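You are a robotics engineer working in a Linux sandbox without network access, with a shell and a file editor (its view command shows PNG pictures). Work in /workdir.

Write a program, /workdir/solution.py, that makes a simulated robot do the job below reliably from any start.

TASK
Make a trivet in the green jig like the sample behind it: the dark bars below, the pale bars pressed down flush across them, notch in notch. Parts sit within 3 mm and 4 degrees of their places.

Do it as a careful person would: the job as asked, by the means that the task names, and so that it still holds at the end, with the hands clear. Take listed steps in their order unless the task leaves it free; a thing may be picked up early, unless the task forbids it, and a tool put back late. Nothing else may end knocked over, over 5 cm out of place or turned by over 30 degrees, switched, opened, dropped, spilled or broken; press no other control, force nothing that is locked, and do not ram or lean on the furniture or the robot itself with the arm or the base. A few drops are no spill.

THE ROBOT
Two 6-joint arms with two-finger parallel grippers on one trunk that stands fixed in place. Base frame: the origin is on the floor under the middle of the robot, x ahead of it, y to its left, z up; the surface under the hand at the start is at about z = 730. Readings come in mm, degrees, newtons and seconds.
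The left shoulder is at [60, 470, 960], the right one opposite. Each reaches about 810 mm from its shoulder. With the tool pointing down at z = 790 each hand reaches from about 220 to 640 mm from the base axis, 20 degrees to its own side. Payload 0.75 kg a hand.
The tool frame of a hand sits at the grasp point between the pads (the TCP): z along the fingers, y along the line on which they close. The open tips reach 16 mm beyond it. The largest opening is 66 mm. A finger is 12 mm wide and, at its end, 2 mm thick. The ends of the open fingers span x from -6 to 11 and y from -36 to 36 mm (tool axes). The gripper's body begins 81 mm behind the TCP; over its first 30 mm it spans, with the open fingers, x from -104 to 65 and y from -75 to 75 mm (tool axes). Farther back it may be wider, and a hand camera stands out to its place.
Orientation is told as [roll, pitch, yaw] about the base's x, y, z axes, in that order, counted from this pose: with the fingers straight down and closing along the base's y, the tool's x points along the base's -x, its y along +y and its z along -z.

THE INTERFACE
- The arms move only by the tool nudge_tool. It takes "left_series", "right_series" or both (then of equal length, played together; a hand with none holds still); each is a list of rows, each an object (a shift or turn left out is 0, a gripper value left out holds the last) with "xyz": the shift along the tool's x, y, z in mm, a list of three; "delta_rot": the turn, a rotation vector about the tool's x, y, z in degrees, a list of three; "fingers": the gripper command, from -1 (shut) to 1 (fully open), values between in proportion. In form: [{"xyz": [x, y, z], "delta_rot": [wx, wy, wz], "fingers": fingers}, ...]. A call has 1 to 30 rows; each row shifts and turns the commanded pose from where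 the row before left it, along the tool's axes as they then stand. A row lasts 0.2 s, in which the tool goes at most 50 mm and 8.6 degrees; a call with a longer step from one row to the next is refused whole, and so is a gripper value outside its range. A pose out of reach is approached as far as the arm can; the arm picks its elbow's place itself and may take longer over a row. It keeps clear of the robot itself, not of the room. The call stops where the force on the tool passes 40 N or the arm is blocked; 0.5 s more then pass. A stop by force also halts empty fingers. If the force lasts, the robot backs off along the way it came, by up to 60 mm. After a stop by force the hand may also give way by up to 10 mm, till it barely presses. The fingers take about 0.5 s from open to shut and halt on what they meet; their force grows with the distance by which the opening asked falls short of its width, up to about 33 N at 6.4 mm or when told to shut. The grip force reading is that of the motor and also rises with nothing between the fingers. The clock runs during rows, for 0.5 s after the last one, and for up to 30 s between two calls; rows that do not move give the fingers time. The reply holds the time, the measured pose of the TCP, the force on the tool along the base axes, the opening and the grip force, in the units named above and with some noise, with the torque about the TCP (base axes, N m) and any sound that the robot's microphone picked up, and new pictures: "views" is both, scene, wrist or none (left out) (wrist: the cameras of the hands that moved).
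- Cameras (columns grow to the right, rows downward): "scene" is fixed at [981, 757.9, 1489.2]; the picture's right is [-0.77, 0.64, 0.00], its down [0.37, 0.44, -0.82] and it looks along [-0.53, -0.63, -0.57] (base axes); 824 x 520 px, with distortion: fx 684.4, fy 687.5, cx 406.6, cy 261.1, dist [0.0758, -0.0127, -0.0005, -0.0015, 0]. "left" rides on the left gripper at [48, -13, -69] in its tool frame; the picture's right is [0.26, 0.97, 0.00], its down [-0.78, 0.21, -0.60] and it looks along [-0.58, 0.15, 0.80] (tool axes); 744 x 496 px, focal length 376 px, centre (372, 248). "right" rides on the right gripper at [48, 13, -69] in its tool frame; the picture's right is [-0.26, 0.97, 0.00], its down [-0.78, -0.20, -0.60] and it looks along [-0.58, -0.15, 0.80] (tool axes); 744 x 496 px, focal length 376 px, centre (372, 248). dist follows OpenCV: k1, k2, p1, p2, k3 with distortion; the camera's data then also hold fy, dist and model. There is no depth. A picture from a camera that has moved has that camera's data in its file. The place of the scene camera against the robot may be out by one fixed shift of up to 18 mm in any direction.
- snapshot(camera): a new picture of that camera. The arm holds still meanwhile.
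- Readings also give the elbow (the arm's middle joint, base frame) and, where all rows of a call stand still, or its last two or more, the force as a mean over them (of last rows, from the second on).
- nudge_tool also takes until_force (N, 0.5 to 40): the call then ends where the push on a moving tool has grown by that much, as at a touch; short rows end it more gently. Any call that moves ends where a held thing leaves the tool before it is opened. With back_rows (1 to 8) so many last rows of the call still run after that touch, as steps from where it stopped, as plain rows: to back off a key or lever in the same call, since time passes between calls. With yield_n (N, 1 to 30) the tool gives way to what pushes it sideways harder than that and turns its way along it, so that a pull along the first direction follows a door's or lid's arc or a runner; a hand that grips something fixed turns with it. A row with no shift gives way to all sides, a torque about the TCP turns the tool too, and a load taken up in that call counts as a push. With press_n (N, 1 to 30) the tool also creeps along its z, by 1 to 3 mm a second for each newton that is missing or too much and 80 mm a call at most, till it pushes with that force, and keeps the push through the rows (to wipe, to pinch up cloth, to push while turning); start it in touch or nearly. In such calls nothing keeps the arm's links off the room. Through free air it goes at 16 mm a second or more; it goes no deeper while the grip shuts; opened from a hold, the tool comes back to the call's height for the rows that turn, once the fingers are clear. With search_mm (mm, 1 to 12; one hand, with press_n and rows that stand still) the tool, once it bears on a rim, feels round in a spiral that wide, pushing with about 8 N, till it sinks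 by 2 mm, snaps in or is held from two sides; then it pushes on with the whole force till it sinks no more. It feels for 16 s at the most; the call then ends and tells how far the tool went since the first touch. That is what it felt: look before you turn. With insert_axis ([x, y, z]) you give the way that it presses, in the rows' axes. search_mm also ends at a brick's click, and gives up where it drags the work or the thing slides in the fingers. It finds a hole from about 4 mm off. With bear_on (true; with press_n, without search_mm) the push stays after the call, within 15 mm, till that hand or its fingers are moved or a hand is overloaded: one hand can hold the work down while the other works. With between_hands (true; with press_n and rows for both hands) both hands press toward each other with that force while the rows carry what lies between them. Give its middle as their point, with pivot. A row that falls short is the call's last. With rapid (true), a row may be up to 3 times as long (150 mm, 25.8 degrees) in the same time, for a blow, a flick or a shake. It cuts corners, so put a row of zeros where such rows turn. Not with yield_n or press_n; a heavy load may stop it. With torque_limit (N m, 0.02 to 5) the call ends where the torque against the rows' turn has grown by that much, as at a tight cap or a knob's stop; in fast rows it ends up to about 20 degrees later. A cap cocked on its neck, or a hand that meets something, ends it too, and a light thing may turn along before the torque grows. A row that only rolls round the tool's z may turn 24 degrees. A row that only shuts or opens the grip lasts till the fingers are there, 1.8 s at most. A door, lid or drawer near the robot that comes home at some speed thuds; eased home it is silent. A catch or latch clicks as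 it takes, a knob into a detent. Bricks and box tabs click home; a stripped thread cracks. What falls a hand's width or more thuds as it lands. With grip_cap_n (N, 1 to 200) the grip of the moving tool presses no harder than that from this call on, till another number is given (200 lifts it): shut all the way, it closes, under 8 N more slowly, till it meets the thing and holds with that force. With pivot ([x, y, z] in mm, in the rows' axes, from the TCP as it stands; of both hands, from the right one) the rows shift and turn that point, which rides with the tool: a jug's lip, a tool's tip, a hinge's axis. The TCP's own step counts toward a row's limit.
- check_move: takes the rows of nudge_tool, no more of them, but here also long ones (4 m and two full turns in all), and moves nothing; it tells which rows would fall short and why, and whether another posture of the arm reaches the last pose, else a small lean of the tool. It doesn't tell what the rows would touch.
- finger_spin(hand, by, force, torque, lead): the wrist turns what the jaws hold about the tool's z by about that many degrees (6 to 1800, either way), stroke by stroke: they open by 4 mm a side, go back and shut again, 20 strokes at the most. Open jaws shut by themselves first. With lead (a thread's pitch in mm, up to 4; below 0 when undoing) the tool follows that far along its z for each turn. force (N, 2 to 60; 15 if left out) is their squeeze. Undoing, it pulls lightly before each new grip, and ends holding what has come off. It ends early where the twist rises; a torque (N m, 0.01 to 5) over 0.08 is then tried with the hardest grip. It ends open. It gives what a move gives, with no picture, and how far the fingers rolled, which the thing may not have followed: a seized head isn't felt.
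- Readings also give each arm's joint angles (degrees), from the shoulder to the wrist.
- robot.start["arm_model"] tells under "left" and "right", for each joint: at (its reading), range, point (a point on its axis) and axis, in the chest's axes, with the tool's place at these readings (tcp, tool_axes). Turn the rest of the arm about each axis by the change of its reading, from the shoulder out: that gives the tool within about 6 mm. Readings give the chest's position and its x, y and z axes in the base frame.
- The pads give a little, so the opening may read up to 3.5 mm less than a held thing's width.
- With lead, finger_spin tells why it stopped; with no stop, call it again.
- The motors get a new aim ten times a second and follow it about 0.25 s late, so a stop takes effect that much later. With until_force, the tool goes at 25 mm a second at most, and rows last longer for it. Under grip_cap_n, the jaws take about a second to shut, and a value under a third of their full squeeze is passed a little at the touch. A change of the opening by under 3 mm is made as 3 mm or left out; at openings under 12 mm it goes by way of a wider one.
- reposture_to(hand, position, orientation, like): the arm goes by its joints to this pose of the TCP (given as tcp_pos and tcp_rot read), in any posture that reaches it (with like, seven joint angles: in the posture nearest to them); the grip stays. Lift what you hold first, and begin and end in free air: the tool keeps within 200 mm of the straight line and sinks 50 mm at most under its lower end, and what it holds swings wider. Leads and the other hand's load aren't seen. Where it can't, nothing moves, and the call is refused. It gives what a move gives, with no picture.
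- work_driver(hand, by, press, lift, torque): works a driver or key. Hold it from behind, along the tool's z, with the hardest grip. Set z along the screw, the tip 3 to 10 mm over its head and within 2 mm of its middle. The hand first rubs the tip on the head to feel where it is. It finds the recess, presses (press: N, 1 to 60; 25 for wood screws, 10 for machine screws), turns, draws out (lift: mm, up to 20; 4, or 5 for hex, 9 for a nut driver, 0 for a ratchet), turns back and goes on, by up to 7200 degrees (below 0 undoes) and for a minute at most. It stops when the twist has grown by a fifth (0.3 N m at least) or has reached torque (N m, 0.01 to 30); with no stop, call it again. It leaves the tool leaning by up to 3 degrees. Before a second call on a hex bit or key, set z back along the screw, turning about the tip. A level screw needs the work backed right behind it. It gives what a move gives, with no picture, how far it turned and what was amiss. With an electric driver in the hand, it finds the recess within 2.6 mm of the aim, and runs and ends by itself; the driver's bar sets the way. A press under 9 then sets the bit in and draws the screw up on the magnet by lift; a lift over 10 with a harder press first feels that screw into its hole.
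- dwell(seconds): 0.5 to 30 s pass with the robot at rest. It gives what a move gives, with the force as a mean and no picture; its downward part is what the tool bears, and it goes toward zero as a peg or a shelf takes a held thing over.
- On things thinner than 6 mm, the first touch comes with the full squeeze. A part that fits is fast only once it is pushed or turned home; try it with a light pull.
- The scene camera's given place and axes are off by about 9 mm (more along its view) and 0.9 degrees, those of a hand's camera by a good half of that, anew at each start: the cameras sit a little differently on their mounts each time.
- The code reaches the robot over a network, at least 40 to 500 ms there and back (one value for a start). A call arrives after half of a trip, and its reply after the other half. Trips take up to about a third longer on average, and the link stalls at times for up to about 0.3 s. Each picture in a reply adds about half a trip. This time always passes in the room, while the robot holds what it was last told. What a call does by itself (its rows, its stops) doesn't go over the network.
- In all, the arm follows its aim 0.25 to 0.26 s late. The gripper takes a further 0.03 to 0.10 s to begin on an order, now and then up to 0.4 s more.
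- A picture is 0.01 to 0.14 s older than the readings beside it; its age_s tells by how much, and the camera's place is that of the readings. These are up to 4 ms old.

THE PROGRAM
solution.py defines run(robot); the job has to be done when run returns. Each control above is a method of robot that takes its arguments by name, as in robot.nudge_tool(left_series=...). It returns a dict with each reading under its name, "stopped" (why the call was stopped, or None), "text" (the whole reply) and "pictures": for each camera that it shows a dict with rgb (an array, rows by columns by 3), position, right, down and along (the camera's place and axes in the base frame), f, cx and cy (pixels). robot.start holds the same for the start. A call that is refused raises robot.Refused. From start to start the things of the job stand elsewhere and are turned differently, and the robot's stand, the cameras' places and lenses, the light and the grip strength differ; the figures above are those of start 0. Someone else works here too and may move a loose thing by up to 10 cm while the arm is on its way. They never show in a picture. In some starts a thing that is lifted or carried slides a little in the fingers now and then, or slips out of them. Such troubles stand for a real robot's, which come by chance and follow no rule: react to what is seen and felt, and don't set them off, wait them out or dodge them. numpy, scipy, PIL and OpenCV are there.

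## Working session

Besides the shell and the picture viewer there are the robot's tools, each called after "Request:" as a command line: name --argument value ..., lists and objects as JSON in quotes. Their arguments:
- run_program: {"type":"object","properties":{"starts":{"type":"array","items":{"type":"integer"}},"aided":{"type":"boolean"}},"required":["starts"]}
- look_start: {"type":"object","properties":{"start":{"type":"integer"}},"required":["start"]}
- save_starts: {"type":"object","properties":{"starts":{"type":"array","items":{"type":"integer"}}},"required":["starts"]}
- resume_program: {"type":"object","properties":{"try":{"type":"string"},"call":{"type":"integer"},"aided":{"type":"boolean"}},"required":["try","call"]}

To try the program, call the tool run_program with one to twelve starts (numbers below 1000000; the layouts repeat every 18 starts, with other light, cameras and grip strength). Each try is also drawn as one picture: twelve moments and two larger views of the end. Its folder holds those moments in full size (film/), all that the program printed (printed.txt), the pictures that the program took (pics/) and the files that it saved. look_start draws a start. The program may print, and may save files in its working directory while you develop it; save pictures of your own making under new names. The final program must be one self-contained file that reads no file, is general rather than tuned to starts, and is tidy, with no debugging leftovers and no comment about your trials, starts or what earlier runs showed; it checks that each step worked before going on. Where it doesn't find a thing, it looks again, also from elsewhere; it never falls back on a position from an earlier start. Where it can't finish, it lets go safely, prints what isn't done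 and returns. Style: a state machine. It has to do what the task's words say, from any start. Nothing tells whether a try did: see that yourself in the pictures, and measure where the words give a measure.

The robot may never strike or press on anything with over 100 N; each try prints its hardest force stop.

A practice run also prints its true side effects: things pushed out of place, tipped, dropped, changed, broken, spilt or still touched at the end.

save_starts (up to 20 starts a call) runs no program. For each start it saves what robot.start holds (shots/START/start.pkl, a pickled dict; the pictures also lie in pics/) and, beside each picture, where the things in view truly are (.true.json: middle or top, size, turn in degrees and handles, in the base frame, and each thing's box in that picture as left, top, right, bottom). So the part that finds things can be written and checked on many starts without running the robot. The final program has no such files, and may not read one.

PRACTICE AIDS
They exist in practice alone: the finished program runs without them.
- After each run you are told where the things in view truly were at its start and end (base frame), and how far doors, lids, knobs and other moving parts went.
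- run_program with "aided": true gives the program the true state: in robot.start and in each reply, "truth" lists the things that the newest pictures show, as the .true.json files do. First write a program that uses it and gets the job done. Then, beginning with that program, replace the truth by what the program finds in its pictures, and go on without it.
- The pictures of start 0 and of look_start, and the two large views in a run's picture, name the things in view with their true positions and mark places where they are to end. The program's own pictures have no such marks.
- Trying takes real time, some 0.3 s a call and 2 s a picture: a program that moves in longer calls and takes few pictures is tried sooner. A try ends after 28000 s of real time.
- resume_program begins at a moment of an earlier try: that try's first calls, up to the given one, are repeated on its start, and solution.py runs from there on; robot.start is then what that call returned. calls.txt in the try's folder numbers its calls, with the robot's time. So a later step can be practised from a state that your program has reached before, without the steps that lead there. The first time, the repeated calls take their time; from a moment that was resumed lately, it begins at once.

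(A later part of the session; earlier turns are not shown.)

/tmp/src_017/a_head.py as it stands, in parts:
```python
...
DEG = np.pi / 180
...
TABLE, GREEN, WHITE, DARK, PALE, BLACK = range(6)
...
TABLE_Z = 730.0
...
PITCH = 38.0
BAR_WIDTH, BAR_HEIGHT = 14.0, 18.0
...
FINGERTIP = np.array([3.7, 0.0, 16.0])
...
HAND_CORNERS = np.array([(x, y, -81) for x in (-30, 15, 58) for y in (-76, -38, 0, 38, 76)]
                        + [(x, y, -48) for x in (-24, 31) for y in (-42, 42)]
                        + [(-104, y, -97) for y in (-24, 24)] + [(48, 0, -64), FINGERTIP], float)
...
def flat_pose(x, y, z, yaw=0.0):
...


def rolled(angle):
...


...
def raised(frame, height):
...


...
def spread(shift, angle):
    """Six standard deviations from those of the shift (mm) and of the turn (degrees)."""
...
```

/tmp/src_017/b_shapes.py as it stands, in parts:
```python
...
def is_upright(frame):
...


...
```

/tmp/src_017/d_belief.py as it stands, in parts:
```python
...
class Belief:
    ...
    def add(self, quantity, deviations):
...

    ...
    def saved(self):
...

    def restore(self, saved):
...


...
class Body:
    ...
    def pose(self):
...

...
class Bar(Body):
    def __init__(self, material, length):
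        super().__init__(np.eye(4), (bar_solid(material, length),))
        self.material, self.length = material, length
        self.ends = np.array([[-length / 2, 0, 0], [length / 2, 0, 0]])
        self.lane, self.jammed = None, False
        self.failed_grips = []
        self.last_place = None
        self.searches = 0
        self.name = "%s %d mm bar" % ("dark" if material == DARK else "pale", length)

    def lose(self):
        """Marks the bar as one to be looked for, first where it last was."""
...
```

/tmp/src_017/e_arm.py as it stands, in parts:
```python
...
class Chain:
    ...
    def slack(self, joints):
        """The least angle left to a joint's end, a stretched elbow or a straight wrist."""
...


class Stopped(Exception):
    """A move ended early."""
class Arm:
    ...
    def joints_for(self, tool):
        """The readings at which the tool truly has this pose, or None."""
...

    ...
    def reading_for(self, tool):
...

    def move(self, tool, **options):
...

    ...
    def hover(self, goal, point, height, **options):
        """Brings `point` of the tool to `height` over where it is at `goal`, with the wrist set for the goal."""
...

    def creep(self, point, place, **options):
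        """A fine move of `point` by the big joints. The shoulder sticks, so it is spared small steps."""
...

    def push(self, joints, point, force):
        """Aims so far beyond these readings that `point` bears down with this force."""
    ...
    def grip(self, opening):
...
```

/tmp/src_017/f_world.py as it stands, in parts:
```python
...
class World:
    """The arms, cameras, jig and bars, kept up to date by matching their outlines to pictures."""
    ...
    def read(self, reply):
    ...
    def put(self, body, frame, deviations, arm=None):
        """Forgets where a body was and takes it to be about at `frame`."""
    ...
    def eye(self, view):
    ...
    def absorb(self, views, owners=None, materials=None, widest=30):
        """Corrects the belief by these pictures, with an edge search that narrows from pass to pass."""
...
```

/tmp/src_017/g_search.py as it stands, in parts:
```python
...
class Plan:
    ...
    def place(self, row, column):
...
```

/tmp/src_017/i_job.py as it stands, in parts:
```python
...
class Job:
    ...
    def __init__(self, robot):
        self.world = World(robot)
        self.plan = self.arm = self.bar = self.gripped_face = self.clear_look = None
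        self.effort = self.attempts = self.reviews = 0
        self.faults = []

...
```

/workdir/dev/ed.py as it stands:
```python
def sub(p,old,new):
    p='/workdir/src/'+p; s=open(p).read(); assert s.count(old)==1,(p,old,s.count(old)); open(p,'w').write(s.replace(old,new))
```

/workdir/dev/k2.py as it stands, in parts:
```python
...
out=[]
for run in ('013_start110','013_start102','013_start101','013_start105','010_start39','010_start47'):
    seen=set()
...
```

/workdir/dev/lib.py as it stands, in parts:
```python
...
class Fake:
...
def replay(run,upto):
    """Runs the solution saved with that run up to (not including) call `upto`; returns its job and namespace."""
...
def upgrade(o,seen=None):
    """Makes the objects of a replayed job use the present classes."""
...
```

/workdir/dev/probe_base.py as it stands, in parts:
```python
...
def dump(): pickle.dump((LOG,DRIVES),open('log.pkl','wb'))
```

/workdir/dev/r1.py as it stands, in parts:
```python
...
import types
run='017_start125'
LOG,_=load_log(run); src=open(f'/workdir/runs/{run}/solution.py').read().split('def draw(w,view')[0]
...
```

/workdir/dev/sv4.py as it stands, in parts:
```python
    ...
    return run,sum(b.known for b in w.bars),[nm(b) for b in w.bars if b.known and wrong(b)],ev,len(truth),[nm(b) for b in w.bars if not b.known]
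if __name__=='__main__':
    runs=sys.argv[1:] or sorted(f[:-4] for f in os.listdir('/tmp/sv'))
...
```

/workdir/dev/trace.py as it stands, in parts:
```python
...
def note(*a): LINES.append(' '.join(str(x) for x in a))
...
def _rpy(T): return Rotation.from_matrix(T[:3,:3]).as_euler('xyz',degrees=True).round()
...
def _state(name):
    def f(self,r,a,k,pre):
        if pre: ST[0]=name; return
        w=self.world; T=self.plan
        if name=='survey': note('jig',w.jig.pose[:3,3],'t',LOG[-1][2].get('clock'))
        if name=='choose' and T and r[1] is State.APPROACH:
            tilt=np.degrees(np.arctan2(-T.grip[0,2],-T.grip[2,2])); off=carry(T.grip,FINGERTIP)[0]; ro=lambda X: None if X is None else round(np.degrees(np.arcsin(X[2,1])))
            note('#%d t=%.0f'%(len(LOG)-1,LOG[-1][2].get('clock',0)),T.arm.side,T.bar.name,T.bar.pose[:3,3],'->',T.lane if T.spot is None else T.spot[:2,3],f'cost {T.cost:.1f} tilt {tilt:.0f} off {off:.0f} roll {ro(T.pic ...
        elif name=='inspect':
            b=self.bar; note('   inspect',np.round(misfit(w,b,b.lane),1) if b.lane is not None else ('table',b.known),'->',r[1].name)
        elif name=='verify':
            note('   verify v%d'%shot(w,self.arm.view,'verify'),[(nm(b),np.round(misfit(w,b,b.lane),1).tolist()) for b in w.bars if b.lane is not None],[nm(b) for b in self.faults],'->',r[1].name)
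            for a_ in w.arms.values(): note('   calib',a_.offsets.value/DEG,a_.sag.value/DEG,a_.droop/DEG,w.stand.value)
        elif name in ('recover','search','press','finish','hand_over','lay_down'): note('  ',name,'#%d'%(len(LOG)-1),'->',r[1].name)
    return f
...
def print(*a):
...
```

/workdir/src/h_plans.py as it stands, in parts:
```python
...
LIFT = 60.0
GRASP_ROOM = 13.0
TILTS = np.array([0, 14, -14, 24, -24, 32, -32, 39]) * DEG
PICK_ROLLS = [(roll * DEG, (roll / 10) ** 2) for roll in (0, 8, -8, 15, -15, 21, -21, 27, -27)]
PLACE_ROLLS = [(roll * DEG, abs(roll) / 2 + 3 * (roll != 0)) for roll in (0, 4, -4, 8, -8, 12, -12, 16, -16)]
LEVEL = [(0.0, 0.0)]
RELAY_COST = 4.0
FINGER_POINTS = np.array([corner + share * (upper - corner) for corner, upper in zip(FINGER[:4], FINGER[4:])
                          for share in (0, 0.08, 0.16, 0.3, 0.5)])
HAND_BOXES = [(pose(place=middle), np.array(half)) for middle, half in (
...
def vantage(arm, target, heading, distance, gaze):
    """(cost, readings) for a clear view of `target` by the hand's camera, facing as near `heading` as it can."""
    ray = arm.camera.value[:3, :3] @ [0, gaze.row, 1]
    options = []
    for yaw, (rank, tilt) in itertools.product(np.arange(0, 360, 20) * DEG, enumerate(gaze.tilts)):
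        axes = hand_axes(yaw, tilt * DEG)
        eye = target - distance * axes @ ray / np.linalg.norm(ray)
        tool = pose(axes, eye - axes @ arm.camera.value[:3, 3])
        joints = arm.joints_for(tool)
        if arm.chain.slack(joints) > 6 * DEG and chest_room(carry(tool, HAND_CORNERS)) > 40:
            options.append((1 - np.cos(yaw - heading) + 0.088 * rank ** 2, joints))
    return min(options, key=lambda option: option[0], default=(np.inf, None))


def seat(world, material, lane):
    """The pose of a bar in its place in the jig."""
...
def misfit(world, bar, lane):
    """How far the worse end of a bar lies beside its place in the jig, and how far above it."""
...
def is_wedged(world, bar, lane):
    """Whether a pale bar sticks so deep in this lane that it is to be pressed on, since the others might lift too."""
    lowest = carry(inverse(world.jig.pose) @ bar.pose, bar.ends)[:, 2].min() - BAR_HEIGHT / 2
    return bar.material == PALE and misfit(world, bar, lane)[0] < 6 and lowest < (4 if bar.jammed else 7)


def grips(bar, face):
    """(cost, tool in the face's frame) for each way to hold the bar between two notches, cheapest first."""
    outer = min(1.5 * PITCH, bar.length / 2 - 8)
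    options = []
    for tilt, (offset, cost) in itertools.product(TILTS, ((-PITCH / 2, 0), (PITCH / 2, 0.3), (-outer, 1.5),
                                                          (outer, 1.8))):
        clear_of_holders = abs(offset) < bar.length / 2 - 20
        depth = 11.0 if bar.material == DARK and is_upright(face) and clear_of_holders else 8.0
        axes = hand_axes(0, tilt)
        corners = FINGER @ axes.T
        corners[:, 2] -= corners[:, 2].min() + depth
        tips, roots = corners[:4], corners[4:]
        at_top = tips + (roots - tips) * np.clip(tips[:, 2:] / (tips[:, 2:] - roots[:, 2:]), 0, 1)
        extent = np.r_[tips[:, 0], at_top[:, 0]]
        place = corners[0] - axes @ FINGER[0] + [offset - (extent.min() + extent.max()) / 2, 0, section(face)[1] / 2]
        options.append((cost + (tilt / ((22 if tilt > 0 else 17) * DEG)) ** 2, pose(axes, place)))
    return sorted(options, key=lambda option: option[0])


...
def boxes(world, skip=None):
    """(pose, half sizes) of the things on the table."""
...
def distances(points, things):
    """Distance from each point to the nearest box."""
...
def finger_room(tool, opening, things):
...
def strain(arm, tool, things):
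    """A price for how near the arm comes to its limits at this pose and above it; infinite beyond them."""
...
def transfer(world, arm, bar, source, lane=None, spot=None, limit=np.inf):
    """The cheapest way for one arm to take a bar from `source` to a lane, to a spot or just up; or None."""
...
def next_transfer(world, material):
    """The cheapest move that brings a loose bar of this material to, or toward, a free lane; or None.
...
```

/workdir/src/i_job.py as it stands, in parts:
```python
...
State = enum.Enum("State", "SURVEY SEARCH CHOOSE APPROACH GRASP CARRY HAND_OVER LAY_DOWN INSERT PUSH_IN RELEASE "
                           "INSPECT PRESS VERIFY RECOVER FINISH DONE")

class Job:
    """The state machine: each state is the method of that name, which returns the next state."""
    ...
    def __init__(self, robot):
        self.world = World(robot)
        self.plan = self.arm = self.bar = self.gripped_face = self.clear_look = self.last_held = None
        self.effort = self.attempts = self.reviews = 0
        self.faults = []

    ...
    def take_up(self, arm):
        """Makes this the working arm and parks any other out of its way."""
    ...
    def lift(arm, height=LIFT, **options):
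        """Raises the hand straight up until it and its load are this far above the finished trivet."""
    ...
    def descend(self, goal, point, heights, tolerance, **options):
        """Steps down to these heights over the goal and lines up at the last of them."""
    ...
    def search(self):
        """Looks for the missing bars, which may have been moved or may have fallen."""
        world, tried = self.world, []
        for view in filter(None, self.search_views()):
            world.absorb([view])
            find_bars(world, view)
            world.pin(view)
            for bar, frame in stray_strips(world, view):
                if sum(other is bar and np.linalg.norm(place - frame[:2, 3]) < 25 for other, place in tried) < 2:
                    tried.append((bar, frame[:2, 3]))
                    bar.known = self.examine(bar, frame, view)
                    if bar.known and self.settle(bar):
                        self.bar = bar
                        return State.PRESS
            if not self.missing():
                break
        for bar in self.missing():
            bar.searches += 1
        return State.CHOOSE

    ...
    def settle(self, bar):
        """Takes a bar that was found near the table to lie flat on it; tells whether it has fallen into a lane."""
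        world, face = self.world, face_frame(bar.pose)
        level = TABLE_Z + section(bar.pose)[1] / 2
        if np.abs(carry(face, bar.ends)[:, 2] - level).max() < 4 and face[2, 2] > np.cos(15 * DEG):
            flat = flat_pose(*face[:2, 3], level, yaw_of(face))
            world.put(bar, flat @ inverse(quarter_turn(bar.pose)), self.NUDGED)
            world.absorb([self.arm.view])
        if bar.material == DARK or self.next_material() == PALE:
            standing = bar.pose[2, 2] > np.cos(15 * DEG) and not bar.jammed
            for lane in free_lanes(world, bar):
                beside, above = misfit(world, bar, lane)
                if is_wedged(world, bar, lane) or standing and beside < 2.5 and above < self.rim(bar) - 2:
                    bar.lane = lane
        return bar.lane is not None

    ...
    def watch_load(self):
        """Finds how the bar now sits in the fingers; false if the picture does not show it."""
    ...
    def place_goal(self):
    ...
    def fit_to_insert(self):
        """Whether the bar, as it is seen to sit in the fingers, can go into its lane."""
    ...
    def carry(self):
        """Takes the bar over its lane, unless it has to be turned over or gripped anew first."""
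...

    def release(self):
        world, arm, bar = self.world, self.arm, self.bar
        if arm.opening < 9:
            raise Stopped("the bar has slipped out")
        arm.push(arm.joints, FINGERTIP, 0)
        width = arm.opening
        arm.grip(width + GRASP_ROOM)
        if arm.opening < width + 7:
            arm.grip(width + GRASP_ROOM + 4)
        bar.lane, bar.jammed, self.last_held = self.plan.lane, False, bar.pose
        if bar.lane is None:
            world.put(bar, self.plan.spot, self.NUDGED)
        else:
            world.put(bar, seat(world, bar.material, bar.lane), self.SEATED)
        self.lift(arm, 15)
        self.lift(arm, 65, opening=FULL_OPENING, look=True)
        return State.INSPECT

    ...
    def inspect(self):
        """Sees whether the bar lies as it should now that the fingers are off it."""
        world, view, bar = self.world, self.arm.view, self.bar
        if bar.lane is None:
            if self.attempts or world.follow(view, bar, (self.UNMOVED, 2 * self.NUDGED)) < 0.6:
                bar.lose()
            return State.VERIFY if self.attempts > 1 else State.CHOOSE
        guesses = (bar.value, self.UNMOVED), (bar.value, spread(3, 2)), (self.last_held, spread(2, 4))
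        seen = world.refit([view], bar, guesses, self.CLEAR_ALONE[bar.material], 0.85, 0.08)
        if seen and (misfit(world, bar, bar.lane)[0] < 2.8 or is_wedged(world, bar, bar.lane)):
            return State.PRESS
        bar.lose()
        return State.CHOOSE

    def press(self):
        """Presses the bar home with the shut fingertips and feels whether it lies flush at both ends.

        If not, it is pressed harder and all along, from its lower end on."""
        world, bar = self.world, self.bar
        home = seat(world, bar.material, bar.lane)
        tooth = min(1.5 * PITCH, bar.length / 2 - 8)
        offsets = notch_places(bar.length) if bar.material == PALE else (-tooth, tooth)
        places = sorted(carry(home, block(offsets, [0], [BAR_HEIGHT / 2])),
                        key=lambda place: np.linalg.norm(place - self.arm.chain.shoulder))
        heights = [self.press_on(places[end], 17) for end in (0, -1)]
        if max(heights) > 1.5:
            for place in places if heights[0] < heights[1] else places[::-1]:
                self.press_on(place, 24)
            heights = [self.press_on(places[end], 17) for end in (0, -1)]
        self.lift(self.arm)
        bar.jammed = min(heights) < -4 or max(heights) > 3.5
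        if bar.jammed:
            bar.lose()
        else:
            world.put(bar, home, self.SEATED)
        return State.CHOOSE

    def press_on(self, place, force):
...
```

```bash
cd /workdir; cat > dev/r2.py <<'EOF'
from lib import *
import multiprocessing as mp
def work(a):
    run,upto=a
    j,m,LOG=replay(run,upto); upgrade(j); w=j.world
    pickle.dump((w.belief.saved(),{s:(a.joints,a.opening) for s,a in w.arms.items()},[(b.known,b.arm and b.arm.side,b.lane) for b in w.bars],w.table_points,LOG[0][2]),open(f'/tmp/far_{run}.pkl','wb'))
def load(run):
    sv,arms,bars,tp,start=pickle.load(open(f'/tmp/far_{run}.pkl','rb'))
    w=World(Fake(start)); w.jig.known=w.sample.known=True; w.belief.restore(sv); w.table_points=tp
    for s,(j,o) in arms.items(): w.arms[s].joints,w.arms[s].opening=j,o
    for b,(k,a,l) in zip(w.bars,bars): b.known,b.arm,b.lane=k,a and w.arms[a],l
    return w
RUNS=[('017_start125',352),('014_start107',362),('014_start119',333),('014_start120',359),('013_start101',336),('013_start102',432)]
if __name__=='__main__':
    with mp.Pool(2) as p: p.map(work,RUNS,1)
EOF
time dev/py dev/r2.py >/dev/null; cat > dev/r3.py <<'EOF'
from lib import *
from r2 import load,RUNS
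import lib
lib.TILTS=np.array([0,14,-14,24,-24,32,-32,39,-39,45,-45])*DEG
for run,_ in RUNS:
    w=load(run); b=[b for b in w.bars if b.lane is None][0]; S=seat(w,PALE,4); th=boxes(w,b); print(run,S[:3,3],w.stand.value)
    for arm in w.arms.values():
        for c,g in grips(b,np.eye(4)):
            tilt=np.degrees(np.arctan2(-g[0,2],-g[2,2])); off=carry(g,FINGERTIP)[0]
            for roll,flip in itertools.product((0,4,-4,8,-8,12,-12),(0,np.pi)):
                T=S@flat_pose(0,0,0,flip)@rolled(roll*DEG)@g; q=arm.joints_for(T); s=arm.chain.slack(q)
                if s>-2*DEG: print('  ',arm.side,'tilt %.0f off %.0f lean %d'%(tilt,off,roll),'slack %.1f bend %.0f'%(s/DEG,q[2]/DEG),'strain %.1f'%strain(arm,T,th),'room',np.array([finger_room(raised(T,h),18,th) for h in (0,2,4.5,6)]),'hand z %.0f'%(carry(T,HAND_CORNERS)[:-1,2].min()-TABLE_Z),'hand d %.0f'%distances(carry(T,HAND_CORNERS)[:-1],th).min()); break
EOF
dev/py dev/r3.py
```

```text
017_start125 [595.66   5.58 751.  ] [-1.35]
   left tilt 24 off 50 lean -12 slack 2.1 bend 36 strain 2.2 room [0.4  0.4  0.39 0.39] hand z 61 hand d 33
   left tilt 39 off 12 lean -12 slack -1.3 bend 35 strain inf room [0.   0.   1.29 2.16] hand z 40 hand d 18
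   left tilt -24 off -51 lean 12 slack 1.2 bend 34 strain 2.8 room [1.37 1.36 1.36 1.36] hand z 62 hand d 33
   left tilt 32 off 49 lean -8 slack 0.6 bend 35 strain inf room [0.  0.  0.1 1.6] hand z 58 hand d 30
   left tilt 45 off 11 lean -12 slack -1.2 bend 38 strain inf room [0.   0.   0.62 1.91] hand z 24 hand d 12
   left tilt 39 off 47 lean -8 slack 1.9 bend 41 strain 2.3 room [0.   0.   1.07 2.57] hand z 42 hand d 26
   left tilt -32 off -50 lean 8 slack 0.1 bend 33 strain inf room [0.75 0.75 0.76 1.77] hand z 58 hand d 31
   left tilt -39 off -14 lean 12 slack -1.3 bend 34 strain inf room [0.   1.16 3.   3.46] hand z 48 hand d 19
   left tilt 45 off 46 lean -4 slack -1.8 bend 36 strain inf room [0.   0.14 2.64 3.81] hand z 28 hand d 24
   left tilt -39 off -49 lean 8 slack 1.9 bend 40 strain 2.2 room [0.05 0.05 1.08 2.58] hand z 52 hand d 27
   left tilt -45 off -13 lean 12 slack -0.7 bend 38 strain inf room [0.02 0.02 2.2  3.3 ] hand z 39 hand d 12
   left tilt -45 off -48 lean 4 slack -1.5 bend 36 strain inf room [0.   0.14 2.64 4.14] hand z 48 hand d 25
   right tilt 24 off 50 lean 12 slack -0.0 bend 32 strain inf room [0.85 0.85 0.86 0.86] hand z 61 hand d 33
   right tilt -24 off -51 lean -12 slack -1.3 bend 29 strain inf room [1.82 1.82 1.83 1.83] hand z 62 hand d 33
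   right tilt 32 off 49 lean 8 slack -0.9 bend 33 strain inf room [0.   0.   0.05 1.55] hand z 58 hand d 30
   right tilt 39 off 47 lean 8 slack 0.9 bend 39 strain inf room [0.   0.   1.03 2.53] hand z 42 hand d 26
   right tilt -32 off -50 lean -8 slack -1.6 bend 30 strain inf room [1.21 1.22 1.22 1.97] hand z 58 hand d 31
   right tilt 45 off 46 lean 8 slack 0.9 bend 42 strain inf room [0.   0.   1.79 3.29] hand z 26 hand d 22
   right tilt -39 off -49 lean -8 slack 0.9 bend 38 strain inf room [0.51 0.52 1.15 2.58] hand z 52 hand d 27
   right tilt -45 off -48 lean -8 slack 1.4 bend 42 strain 2.6 room [0.   0.   1.79 3.29] hand z 45 hand d 23
014_start107 [596.21   5.6  751.  ] [-1.17]
   left tilt 24 off 50 lean -12 slack 2.0 bend 36 strain 2.2 room [0.16 0.15 0.16 0.16] hand z 61 hand d 33
   left tilt 39 off 12 lean -12 slack -1.3 bend 35 strain inf room [0.   0.   1.39 2.29] hand z 40 hand d 18
   left tilt -24 off -51 lean 12 slack 1.0 bend 33 strain inf room [1.13 1.12 1.13 1.13] hand z 62 hand d 33
   left tilt 32 off 49 lean -8 slack 0.5 bend 35 strain inf room [0.   0.   0.31 1.81] hand z 58 hand d 30
   left tilt 45 off 11 lean -12 slack -1.2 bend 38 strain inf room [0.   0.   0.91 2.15] hand z 24 hand d 12
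   left tilt 39 off 47 lean -8 slack 1.8 bend 41 strain 2.3 room [0.   0.   1.29 2.79] hand z 42 hand d 26
   left tilt -32 off -50 lean 8 slack -0.0 bend 33 strain inf room [0.51 0.52 0.6  1.89] hand z 58 hand d 31
   left tilt -39 off -14 lean 12 slack -1.4 bend 33 strain inf room [0.   1.34 3.08 3.58] hand z 48 hand d 19
   left tilt 45 off 46 lean -4 slack -1.8 bend 36 strain inf room [0.   0.35 2.85 3.57] hand z 28 hand d 24
   left tilt -39 off -49 lean 8 slack 1.9 bend 40 strain 2.3 room [0.   0.   1.29 2.79] hand z 52 hand d 27
   left tilt -45 off -13 lean 12 slack -0.7 bend 38 strain inf room [0.25 0.25 2.4  3.44] hand z 39 hand d 12
   left tilt -45 off -48 lean 4 slack -1.6 bend 35 strain inf room [0.   0.36 2.86 4.36] hand z 48 hand d 25
   right tilt 24 off 50 lean 12 slack -0.3 bend 32 strain inf room [0.78 0.8  0.82 0.83] hand z 61 hand d 33
   right tilt -24 off -51 lean -12 slack -1.6 bend 28 strain inf room [1.75 1.77 1.79 1.8 ] hand z 62 hand d 33
   right tilt 32 off 49 lean 8 slack -1.2 bend 32 strain inf room [0.  0.  0.3 1.8] hand z 58 hand d 30
   right tilt 39 off 47 lean 8 slack 0.7 bend 39 strain inf room [0.   0.   1.29 2.79] hand z 42 hand d 26
   right tilt -32 off -50 lean -8 slack -1.9 bend 30 strain inf room [1.15 1.17 1.23 2.16] hand z 58 hand d 31
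   right tilt 45 off 46 lean 8 slack 0.7 bend 42 strain inf room [0.   0.   2.06 3.56] hand z 26 hand d 22
   right tilt -39 off -49 lean -8 slack 0.7 bend 38 strain inf room [0.46 0.48 1.37 2.82] hand z 52 hand d 27
   right tilt -45 off -48 lean -8 slack 1.2 bend 42 strain 2.8 room [0.   0.   2.04 3.54] hand z 45 hand d 23
014_start119 [595.9  -32.38 751.  ] [0.23]
   left tilt 39 off 47 lean -12 slack -0.5 bend 36 strain inf room [0.   0.   0.11 1.61] hand z 40 hand d 23
   left tilt 45 off 46 lean -12 slack -0.4 bend 39 strain inf room [0.   0.   0.86 2.36] hand z 24 hand d 20
   left tilt -39 off -49 lean 12 slack -0.6 bend 35 strain inf room [0.   0.   0.11 1.61] hand z 48 hand d 24
   left tilt -45 off -48 lean 12 slack 0.1 bend 39 strain inf room [0.   0.   0.86 2.36] hand z 39 hand d 21
   right tilt 24 off 15 lean 12 slack -0.0 bend 32 strain inf room [1.23 3.23 3.99 3.99] hand z 61 hand d 32
   right tilt -24 off -16 lean -12 slack -1.2 bend 29 strain inf room [2.31 4.3  4.96 4.96] hand z 62 hand d 32
   right tilt -14 off -52 lean -12 slack 1.1 bend 32 strain 2.8 room [1.76 2.03 2.24 2.51] hand z 69 hand d 40
   right tilt 14 off 51 lean 12 slack 2.5 bend 35 strain 1.9 room [1.5  1.49 1.48 1.48] hand z 69 hand d 39
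   right tilt 32 off 14 lean 8 slack -1.4 bend 32 strain inf room [0.79 2.79 3.08 3.46] hand z 58 hand d 28
   right tilt 24 off 50 lean 8 slack 3.2 bend 38 strain 1.3 room [0.62 0.61 0.6  0.77] hand z 65 hand d 36
   right tilt 39 off 12 lean 8 slack 0.3 bend 38 strain inf room [0.   0.96 2.2  3.21] hand z 42 hand d 21
   right tilt -24 off -51 lean -8 slack 2.5 bend 36 strain 1.8 room [1.59 1.58 1.57 1.64] hand z 65 hand d 36
   right tilt -32 off -15 lean -12 slack 2.8 bend 40 strain 1.6 room [0.77 2.77 4.35 4.41] hand z 55 hand d 25
   right tilt 32 off 49 lean 4 slack 1.3 bend 37 strain 2.7 room [0.   0.   0.99 2.49] hand z 61 hand d 33
   right tilt 45 off 11 lean 8 slack 0.3 bend 41 strain inf room [0.3  0.31 1.8  3.29] hand z 26 hand d 15
   right tilt 39 off 47 lean 0 slack -1.9 bend 33 strain inf room [0.   0.15 2.65 4.15] hand z 45 hand d 31
   right tilt -32 off -50 lean -4 slack 0.9 bend 35 strain inf room [0.97 0.96 1.38 2.67] hand z 61 hand d 34
   right tilt -39 off -14 lean -8 slack 0.4 bend 37 strain inf room [0.64 2.64 3.8  4.46] hand z 52 hand d 22
   right tilt 45 off 46 lean 0 slack -1.2 bend 37 strain inf room [0.   0.92 3.42 4.03] hand z 29 hand d 26
   right tilt -39 off -49 lean -4 slack 2.5 bend 41 strain 1.8 room [0.27 0.26 1.99 3.48] hand z 55 hand d 29
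   right tilt -45 off -13 lean -8 slack 0.8 bend 41 strain inf room [0.   1.16 3.35 4.36] hand z 45 hand d 15
   right tilt -45 off -48 lean 0 slack -1.0 bend 37 strain inf room [0.   0.93 3.43 4.93] hand z 51 hand d 28
014_start120 [599.72 -41.06 751.  ] [0.24]
   right tilt 24 off 15 lean 12 slack 1.0 bend 34 strain inf room [1.37 3.31 3.34 3.33] hand z 61 hand d 32
   right tilt -24 off -16 lean -12 slack -0.1 bend 32 strain inf room [2.48 4.28 4.31 4.3 ] hand z 62 hand d 32
   right tilt -14 off -52 lean -12 slack 2.0 bend 34 strain 2.1 room [1.63 1.87 2.12 2.34] hand z 69 hand d 40
   right tilt 14 off 51 lean 12 slack 3.3 bend 37 strain 1.3 room [1.25 1.27 1.29 1.31] hand z 69 hand d 39
   right tilt 32 off 14 lean 8 slack -0.3 bend 34 strain inf room [0.93 2.43 2.43 2.95] hand z 58 hand d 28
   right tilt 24 off 50 lean 4 slack -1.4 bend 29 strain inf room [0.41 0.43 0.46 1.35] hand z 68 hand d 39
   right tilt 39 off 12 lean 8 slack 1.1 bend 40 strain 2.8 room [0.   1.11 1.72 2.95] hand z 42 hand d 21
   right tilt -24 off -51 lean -8 slack 3.3 bend 38 strain 1.3 room [1.37 1.39 1.42 1.51] hand z 65 hand d 36
   right tilt -32 off -15 lean -8 slack -0.9 bend 32 strain inf room [2.36 3.69 3.7  4.06] hand z 58 hand d 28
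   right tilt 32 off 49 lean 4 slack 2.2 bend 39 strain 2.0 room [0.   0.   0.99 2.49] hand z 61 hand d 33
   right tilt 45 off 11 lean 8 slack 1.0 bend 43 strain inf room [0.   0.   1.92 3.42] hand z 26 hand d 15
   right tilt 39 off 47 lean 0 slack -0.8 bend 36 strain inf room [0.   0.26 2.76 4.26] hand z 45 hand d 31
   right tilt -32 off -50 lean -4 slack 1.8 bend 37 strain 2.3 room [0.78 0.8  1.28 2.62] hand z 61 hand d 34
   right tilt -39 off -14 lean -8 slack 1.2 bend 39 strain 2.8 room [0.8  2.8  3.21 4.  ] hand z 52 hand d 22
   right tilt 45 off 46 lean 0 slack -0.4 bend 40 strain inf room [0.   1.04 3.54 3.86] hand z 29 hand d 26
   right tilt -39 off -49 lean 0 slack -1.0 bend 34 strain inf room [0.1  0.27 2.74 4.24] hand z 58 hand d 32
   right tilt -45 off -13 lean -8 slack 1.4 bend 43 strain 2.6 room [0.   1.33 2.89 4.04] hand z 45 hand d 15
   right tilt -45 off -48 lean 0 slack -0.1 bend 39 strain inf room [0.   1.02 3.52 5.02] hand z 51 hand d 28
013_start101 [595.91 -35.39 751.  ] [0.52]
   left tilt 39 off 47 lean -12 slack -0.9 bend 35 strain inf room [0.   0.   0.16 1.66] hand z 40 hand d 23
   left tilt 45 off 46 lean -12 slack -0.7 bend 39 strain inf room [0.   0.   0.91 2.41] hand z 24 hand d 20
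   left tilt -39 off -49 lean 12 slack -1.0 bend 34 strain inf room [0.03 0.02 0.17 1.67] hand z 48 hand d 24
   left tilt -45 off -48 lean 12 slack -0.2 bend 39 strain inf room [0.   0.   0.92 2.42] hand z 39 hand d 21
   right tilt 24 off 15 lean 12 slack 0.6 bend 33 strain inf room [1.37 3.37 3.75 3.75] hand z 61 hand d 32
   right tilt -24 off -16 lean -12 slack -0.5 bend 31 strain inf room [2.46 4.46 4.72 4.72] hand z 62 hand d 32
   right tilt -14 off -52 lean -12 slack 1.7 bend 33 strain 2.4 room [1.72 1.99 2.21 2.46] hand z 69 hand d 40
   right tilt 14 off 51 lean 12 slack 3.0 bend 36 strain 1.5 room [1.36 1.38 1.41 1.43] hand z 69 hand d 39
   right tilt 32 off 14 lean 8 slack -0.7 bend 33 strain inf room [0.92 2.83 2.84 3.17] hand z 58 hand d 28
   right tilt 24 off 50 lean 8 slack 3.7 bend 39 strain 1.0 room [0.52 0.54 0.57 0.74] hand z 65 hand d 36
   right tilt 39 off 12 lean 8 slack 0.8 bend 39 strain inf room [0.   1.1  1.91 2.93] hand z 42 hand d 21
   right tilt -24 off -51 lean -8 slack 2.9 bend 37 strain 1.5 room [1.49 1.51 1.54 1.62] hand z 65 hand d 36
   right tilt -32 off -15 lean -8 slack -1.4 bend 31 strain inf room [2.35 4.1  4.11 4.35] hand z 58 hand d 28
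   right tilt 32 off 49 lean 4 slack 1.8 bend 38 strain 2.3 room [0.   0.   0.97 2.47] hand z 61 hand d 33
   right tilt 45 off 11 lean 8 slack 0.6 bend 42 strain inf room [0.15 0.17 1.66 3.16] hand z 26 hand d 15
   right tilt 39 off 47 lean 0 slack -1.3 bend 34 strain inf room [0.  0.2 2.7 4.2] hand z 45 hand d 31
   right tilt -32 off -50 lean -4 slack 1.4 bend 36 strain 2.6 room [0.9  0.92 1.34 2.63] hand z 61 hand d 34
   right tilt -39 off -14 lean -8 slack 0.8 bend 38 strain inf room [0.79 2.79 3.53 4.17] hand z 52 hand d 22
   right tilt 45 off 46 lean 0 slack -0.8 bend 38 strain inf room [0.   0.99 3.49 3.98] hand z 29 hand d 26
   right tilt -39 off -49 lean 0 slack -1.6 bend 33 strain inf room [0.22 0.32 2.7  4.19] hand z 58 hand d 32
   right tilt -45 off -13 lean -8 slack 1.1 bend 42 strain 2.8 room [0.   1.32 3.06 4.07] hand z 45 hand d 15
   right tilt -45 off -48 lean 0 slack -0.6 bend 38 strain inf room [0.   0.96 3.46 4.96] hand z 51 hand d 28
013_start102 [598.31 -41.27 751.  ] [-1.39]
   right tilt 24 off 15 lean 12 slack 1.4 bend 35 strain 2.6 room [0.53 0.54 0.82 0.82] hand z 61 hand d 31
   right tilt -24 off -16 lean -12 slack 0.4 bend 33 strain inf room [1.5  1.51 1.68 1.79] hand z 62 hand d 32
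   right tilt -14 off -52 lean -12 slack 2.5 bend 35 strain 1.8 room [1.57 1.8  2.05 2.28] hand z 69 hand d 40
   right tilt 14 off 51 lean 12 slack 3.6 bend 38 strain 1.0 room [1.24 1.24 1.24 1.24] hand z 69 hand d 39
   right tilt 32 off 14 lean 8 slack 0.1 bend 35 strain inf room [0.   0.   0.   0.15] hand z 58 hand d 28
   right tilt 24 off 50 lean 4 slack -0.8 bend 30 strain inf room [0.37 0.37 0.37 1.35] hand z 68 hand d 39
   right tilt 39 off 12 lean 8 slack 1.5 bend 41 strain 2.6 room [0.   0.   0.   1.12] hand z 42 hand d 21
   right tilt -24 off -51 lean -8 slack 3.7 bend 39 strain 1.0 room [1.34 1.34 1.34 1.44] hand z 65 hand d 36
   right tilt -32 off -15 lean -8 slack -0.4 bend 33 strain inf room [0.89 0.89 1.18 1.22] hand z 58 hand d 28
   right tilt 32 off 49 lean 4 slack 2.5 bend 40 strain 1.8 room [0.   0.   1.01 2.51] hand z 61 hand d 33
   right tilt 45 off 11 lean 8 slack 1.3 bend 43 strain 2.7 room [0.   0.   0.39 1.89] hand z 26 hand d 15
   right tilt 39 off 47 lean 0 slack -0.4 bend 37 strain inf room [0.   0.27 2.77 4.27] hand z 45 hand d 31
   right tilt -32 off -50 lean -4 slack 2.2 bend 38 strain 2.0 room [0.73 0.73 1.25 2.62] hand z 61 hand d 34
   right tilt -39 off -14 lean -8 slack 1.5 bend 40 strain 2.5 room [0.19 0.2  0.48 1.23] hand z 52 hand d 21
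   right tilt 45 off 46 lean 0 slack -0.0 bend 40 strain inf room [0.   1.04 3.54 3.79] hand z 29 hand d 26
   right tilt -39 off -49 lean 0 slack -0.5 bend 35 strain inf room [0.03 0.27 2.77 4.27] hand z 58 hand d 32
   right tilt -45 off -13 lean -4 slack -1.7 bend 36 strain inf room [0.   0.   1.19 2.69] hand z 48 hand d 18
   right tilt -45 off 25 lean -12 slack -1.8 bend 36 strain inf room [1.66 2.43 2.56 3.34] hand z 39 hand d 9
   right tilt -45 off -48 lean 0 slack 0.3 bend 40 strain inf room [0.   1.04 3.54 5.04] hand z 51 hand d 28
real	2m39.086s
user	4m35.127s
sys	0m4.000s
```

```bash
cd /workdir; cat > /tmp/e2.py <<'EOF'
from ed import sub
sub('h_plans.py','''PLACE_ROLLS = [(roll * DEG, abs(roll) / 2 + 3 * (roll != 0)) for roll in (0, 4, -4, 8, -8, 12, -12, 16, -16)]
LEVEL = [(0.0, 0.0)]
''','''LEVEL = [(0.0, 0.0)]
PLACE_ROLLS = LEVEL + [(sign * roll * DEG, cost) for roll, cost in ((4, 5), (8, 7.5), (12, 11), (15, 18))
                       for sign in (1, -1)]
''')
sub('h_plans.py','''    return bar.material == PALE and misfit(world, bar, lane)[0] < 6 and lowest < (4 if bar.jammed else 7)''',
'''    return (bar.material == PALE and is_upright(bar.pose) and misfit(world, bar, lane)[0] < 6
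            and lowest < (7 if bar.jams < 2 else 4))''')
sub('h_plans.py','''    outer = min(1.5 * PITCH, bar.length / 2 - 8)
    options = []
    for tilt, (offset, cost) in itertools.product(TILTS, ((-PITCH / 2, 0), (PITCH / 2, 0.3), (-outer, 1.5),
                                                          (outer, 1.8))):
''','''    options = []
    for tilt, (tooth, cost) in itertools.product(TILTS, ((-0.5, 0), (0.5, 0.3), (-1.5, 1.5), (1.5, 1.8))):
        outermost = bar.length / 2 - 8 + 3 * abs(tilt)
        offset = np.clip(tooth * PITCH, -outermost, outermost)
''')
sub('d_belief.py','''self.lane, self.jammed = None, False''','''self.lane, self.jams = None, 0''')
sub('i_job.py','''and not bar.jammed''','''and not bar.jams''')
sub('i_job.py','''self.gripped_face = self.clear_look = self.last_held = None
''','''self.gripped_face = self.clear_look = None
''')
sub('i_job.py','''        bar.lane, bar.jammed, self.last_held = self.plan.lane, False, bar.pose
''','''        bar.lane, bar.jams = self.plan.lane, 0
''')
sub('i_job.py','''        guesses = (bar.value, self.UNMOVED), (bar.value, spread(3, 2)), (self.last_held, spread(2, 4))
''','''        guesses = [(bar.value, self.UNMOVED), (bar.value, spread(3, 2))]
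        guesses += [(raised(bar.value, 5) @ rolled(roll * DEG), spread(2, 3)) for roll in (15, -15, 30, -30)]
''')
sub('i_job.py','''is_wedged(world, bar, bar.lane)):
            return State.PRESS
        bar.lose()
        return State.CHOOSE
''','''is_wedged(world, bar, bar.lane)):
            return self.way_home()
        bar.lose()
        return State.CHOOSE

    def way_home(self):
        return State.PRESS if self.bar.pose[2, 2] > np.cos(14 * DEG) else State.STRAIGHTEN

    def straighten(self):
        """Rights a bar that is stuck askew in its lane by shutting the fingers on it there."""
        world, bar = self.world, self.bar
        home = seat(world, bar.material, bar.lane)
        plans = [transfer(world, arm, bar, home, bar.lane) for arm in world.arms.values()]
        for plan in sorted(filter(None, plans), key=lambda plan: plan.cost)[:1]:
            arm, goal = plan.arm, home @ plan.place @ plan.grip
            self.take_up(arm)
            self.lift(arm)
            arm.move(raised(goal, LIFT), opening=50, look=True)
            world.absorb([arm.view])
            arm.hover(goal, FINGERTIP, 32)
            self.descend(goal, FINGERTIP, [22], 2, opening=BAR_HEIGHT + GRASP_ROOM)
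            self.descend(goal, FINGERTIP, [10, 4], 1.4)
            arm.grip(0)
            arm.push(arm.reading_for(goal), FINGERTIP, 5)
            self.let_go()
        world.put(bar, home, self.SEATED)
        return State.PRESS
''')
sub('i_job.py','''                        self.bar = bar
                        return State.PRESS''','''                        self.bar = bar
                        return self.way_home()''')
sub('i_job.py','''"INSPECT PRESS VERIFY''','''"INSPECT STRAIGHTEN PRESS VERIFY''')
sub('i_job.py','''        bar.jammed = min(heights) < -4 or max(heights) > 3.5
        if bar.jammed:
            bar.lose()''','''        if min(heights) < -4 or max(heights) > 3.5:
            bar.jams += 1
            bar.lose()''')
sub('i_job.py','''    def release(self):
        world, arm, bar = self.world, self.arm, self.bar
        if arm.opening < 9:
            raise Stopped("the bar has slipped out")
        arm.push(arm.joints, FINGERTIP, 0)
        width = arm.opening
        arm.grip(width + GRASP_ROOM)
        if arm.opening < width + 7:
            arm.grip(width + GRASP_ROOM + 4)
''','''    def let_go(self):
        """Takes the load off the fingers and opens them a little."""
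        arm, width = self.arm, self.arm.opening
        with contextlib.suppress(Stopped):
            arm.push(arm.joints, FINGERTIP, 0)
        arm.grip(width + GRASP_ROOM)
        if arm.opening < width + 7:
            arm.grip(width + GRASP_ROOM + 4)

    def release(self):
        world, arm, bar = self.world, self.arm, self.bar
        if arm.opening < 9:
            raise Stopped("the bar has slipped out")
        self.let_go()
''')
EOF
dev/py /tmp/e2.py; grep -n "jammed" src/*.py dev/trace.py; cat > dev/r4.py <<'EOF'
from lib import *
from r2 import load,RUNS
for run,_ in RUNS:
    w=load(run); b=[b for b in w.bars if b.lane is None][0]; b.known=True
    for k in range(4):
        T=next_transfer(w,PALE); tilt=np.degrees(np.arctan2(-T.grip[0,2],-T.grip[2,2])); off=carry(T.grip,FINGERTIP)[0]; ro=lambda X: None if X is None else round(np.degrees(np.arcsin(X[2,1])))
        room=None if T.lane is None else np.array([finger_room(raised(seat(w,PALE,4)@T.place@T.grip,h),18,boxes(w,b)) for h in (0,2,4.5)])
        print(run,T.arm.side,T.lane,f'cost {T.cost:.1f} tilt {tilt:.0f} off {off:.0f} roll {ro(T.pick)} lean {ro(T.place)}',room)
        b.failed_grips.append((T.arm.side,T.grip))
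EOF
dev/py dev/r4.py
```

```text
017_start125 left 4 cost 14.6 tilt 39 off 50 roll 0 lean -8 [0.18 0.37 1.14]
017_start125 right 4 cost 15.2 tilt 39 off 50 roll 0 lean 8 [0.   0.84 1.33]
017_start125 left 4 cost 15.3 tilt 32 off 51 roll 0 lean -12 [0.1  1.16 1.16]
017_start125 right 4 cost 16.0 tilt 32 off 51 roll 0 lean 12 [0.   1.41 1.63]
014_start107 left 4 cost 14.6 tilt 39 off 50 roll 0 lean -8 [0.13 0.14 1.3 ]
014_start107 left 4 cost 15.3 tilt 32 off 51 roll 0 lean -12 [0.04 0.92 0.92]
014_start107 right 4 cost 15.3 tilt 39 off 50 roll 0 lean 8 [0.   0.8  1.51]
014_start107 left 4 cost 16.1 tilt 24 off 51 roll 0 lean -12 [1.41 1.41 1.41]
014_start119 right 4 cost 11.4 tilt 32 off 51 roll 0 lean 4 [1.38 1.37 1.69]
014_start119 right 4 cost 11.6 tilt 39 off 50 roll 0 lean 4 [0.45 0.58 2.06]
014_start119 right 4 cost 11.7 tilt 24 off 51 roll 0 lean 8 [1.88 1.87 1.86]
014_start119 right 4 cost 12.7 tilt -32 off -52 roll 0 lean -8 [2.49 2.64 2.64]
014_start120 right 4 cost 10.8 tilt 32 off 51 roll 0 lean 4 [1.19 1.21 1.58]
014_start120 right 4 cost 11.2 tilt 24 off 51 roll 0 lean 8 [1.66 1.68 1.71]
014_start120 right 4 cost 11.2 tilt 39 off 50 roll 0 lean 4 [0.41 0.43 2.02]
014_start120 right 4 cost 12.2 tilt -24 off -52 roll 0 lean -8 [2.63 2.65 2.68]Traceback (most recent call last):
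  File "/workdir/dev/r4.py", line 6, in <module>
    T=next_transfer(w,PALE); tilt=np.degrees(np.arctan2(-T.grip[0,2],-T.grip[2,2])); off=carry(T.grip,FINGERTIP)[0]; ro=lambda X: None if X is None else round(np.degrees(np.arcsin(X[2,1])))
  File "/workdir/src/h_plans.py", line 240, in next_transfer
    best = relay(world, bar, lane, cost_of(best)) or best
           ~~~~~^^^^^^^^^^^^^^^^^^^^^^^^^^^^^^^^^
  File "/workdir/src/h_plans.py", line 213, in relay
    for spot in itertools.islice(free_spots(world, bar, world.arms.values()), 14):
                ~~~~~~~~~~~~~~~~^^^^^^^^^^^^^^^^^^^^^^^^^^^^^^^^^^^^^^^^^^^^^^^^^
  File "/workdir/src/h_plans.py", line 191, in free_spots
    hull = ConvexHull(carry(world.jig.pose, world.table_points)[:, :2]).equations
                      ~~~~~^^^^^^^^^^^^^^^^^^^^^^^^^^^^^^^^^^^^
  File "/workdir/src/a_head.py", line 65, in carry
    return np.asarray(points) @ frame[:3, :3].T + frame[:3, 3]
           ~~~~~~~~~~~~~~~~~~~^~~~~~~~~~~~~~~~~
ValueError: matmul: Input operand 1 has a mismatch in its core dimension 0, with gufunc signature (n?,k),(k,m?)->(n?,m?) (size 3 is different from 2)
```

```bash
cd /workdir; cat > dev/roll.py <<'EOF'
# ---- dev: pale bars deliberately pushed in askew, to practise the righting
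_insert=Job.insert; SPOILT=set(); RNG2=[None]
def _insert_badly(self):
    if RNG2[0] is None: RNG2[0]=np.random.default_rng(int(LOG[0][2]['left_tcp_pos'][1]*10)+int(LOG[0][2]['right_tcp_pos'][0]*1000)+50000)
    rng=RNG2[0]; arm,bar=self.arm,self.bar
    if bar not in SPOILT and bar.material==PALE:
        SPOILT.add(bar)
        if rng.random()<0.8 and self.fit_to_insert():
            S=seat(self.world,bar.material,self.plan.lane); mid=bar.value[:3,3]; old=self.plan; flip=flat_pose(0,0,0,np.pi*(old.place[0,0]<0))
            size=rng.choice([18,22,26])
            for sg in rng.permutation([-1,1]):
                self.plan=old._replace(place=pose(place=(0,0,4.5))@rolled(sg*size*DEG)@pose(place=(0,0,-4.5))@flip)
                if strain(arm,self.place_goal(),boxes(self.world))<3: break
            else:
                self.plan=old; return _insert(self)
            note('TEST ROLL',sg*size)
            arm.hover(self.place_goal(),mid,45,look=True); self.watch_load()
            arm.hover(self.place_goal(),mid,33,look=True); self.watch_load(); goal=self.place_goal()
            self.descend(goal,mid,[27,22,14],1.0)
            arm.creep(mid,carry(raised(goal,7),mid),learn=False)
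            arm.push(arm.reading_for(raised(goal,3)),mid,8)
            return State.RELEASE
    return _insert(self)
Job.insert=_insert_badly
EOF
python3 - <<'EOF'
s=open('/workdir/dev/trace.py').read()
s=s.replace("'recover','search','press','finish','hand_over','lay_down')","'recover','search','press','finish','hand_over','lay_down','straighten')")
s=s.replace("else ('table',b.known),'->',r[1].name)","else ('table',b.known),_rpy(b.pose),'->',r[1].name)")
open('/workdir/dev/trace.py','w').write(s)
EOF
dev/mk dev/roll.py
```

```text
(no output)
```

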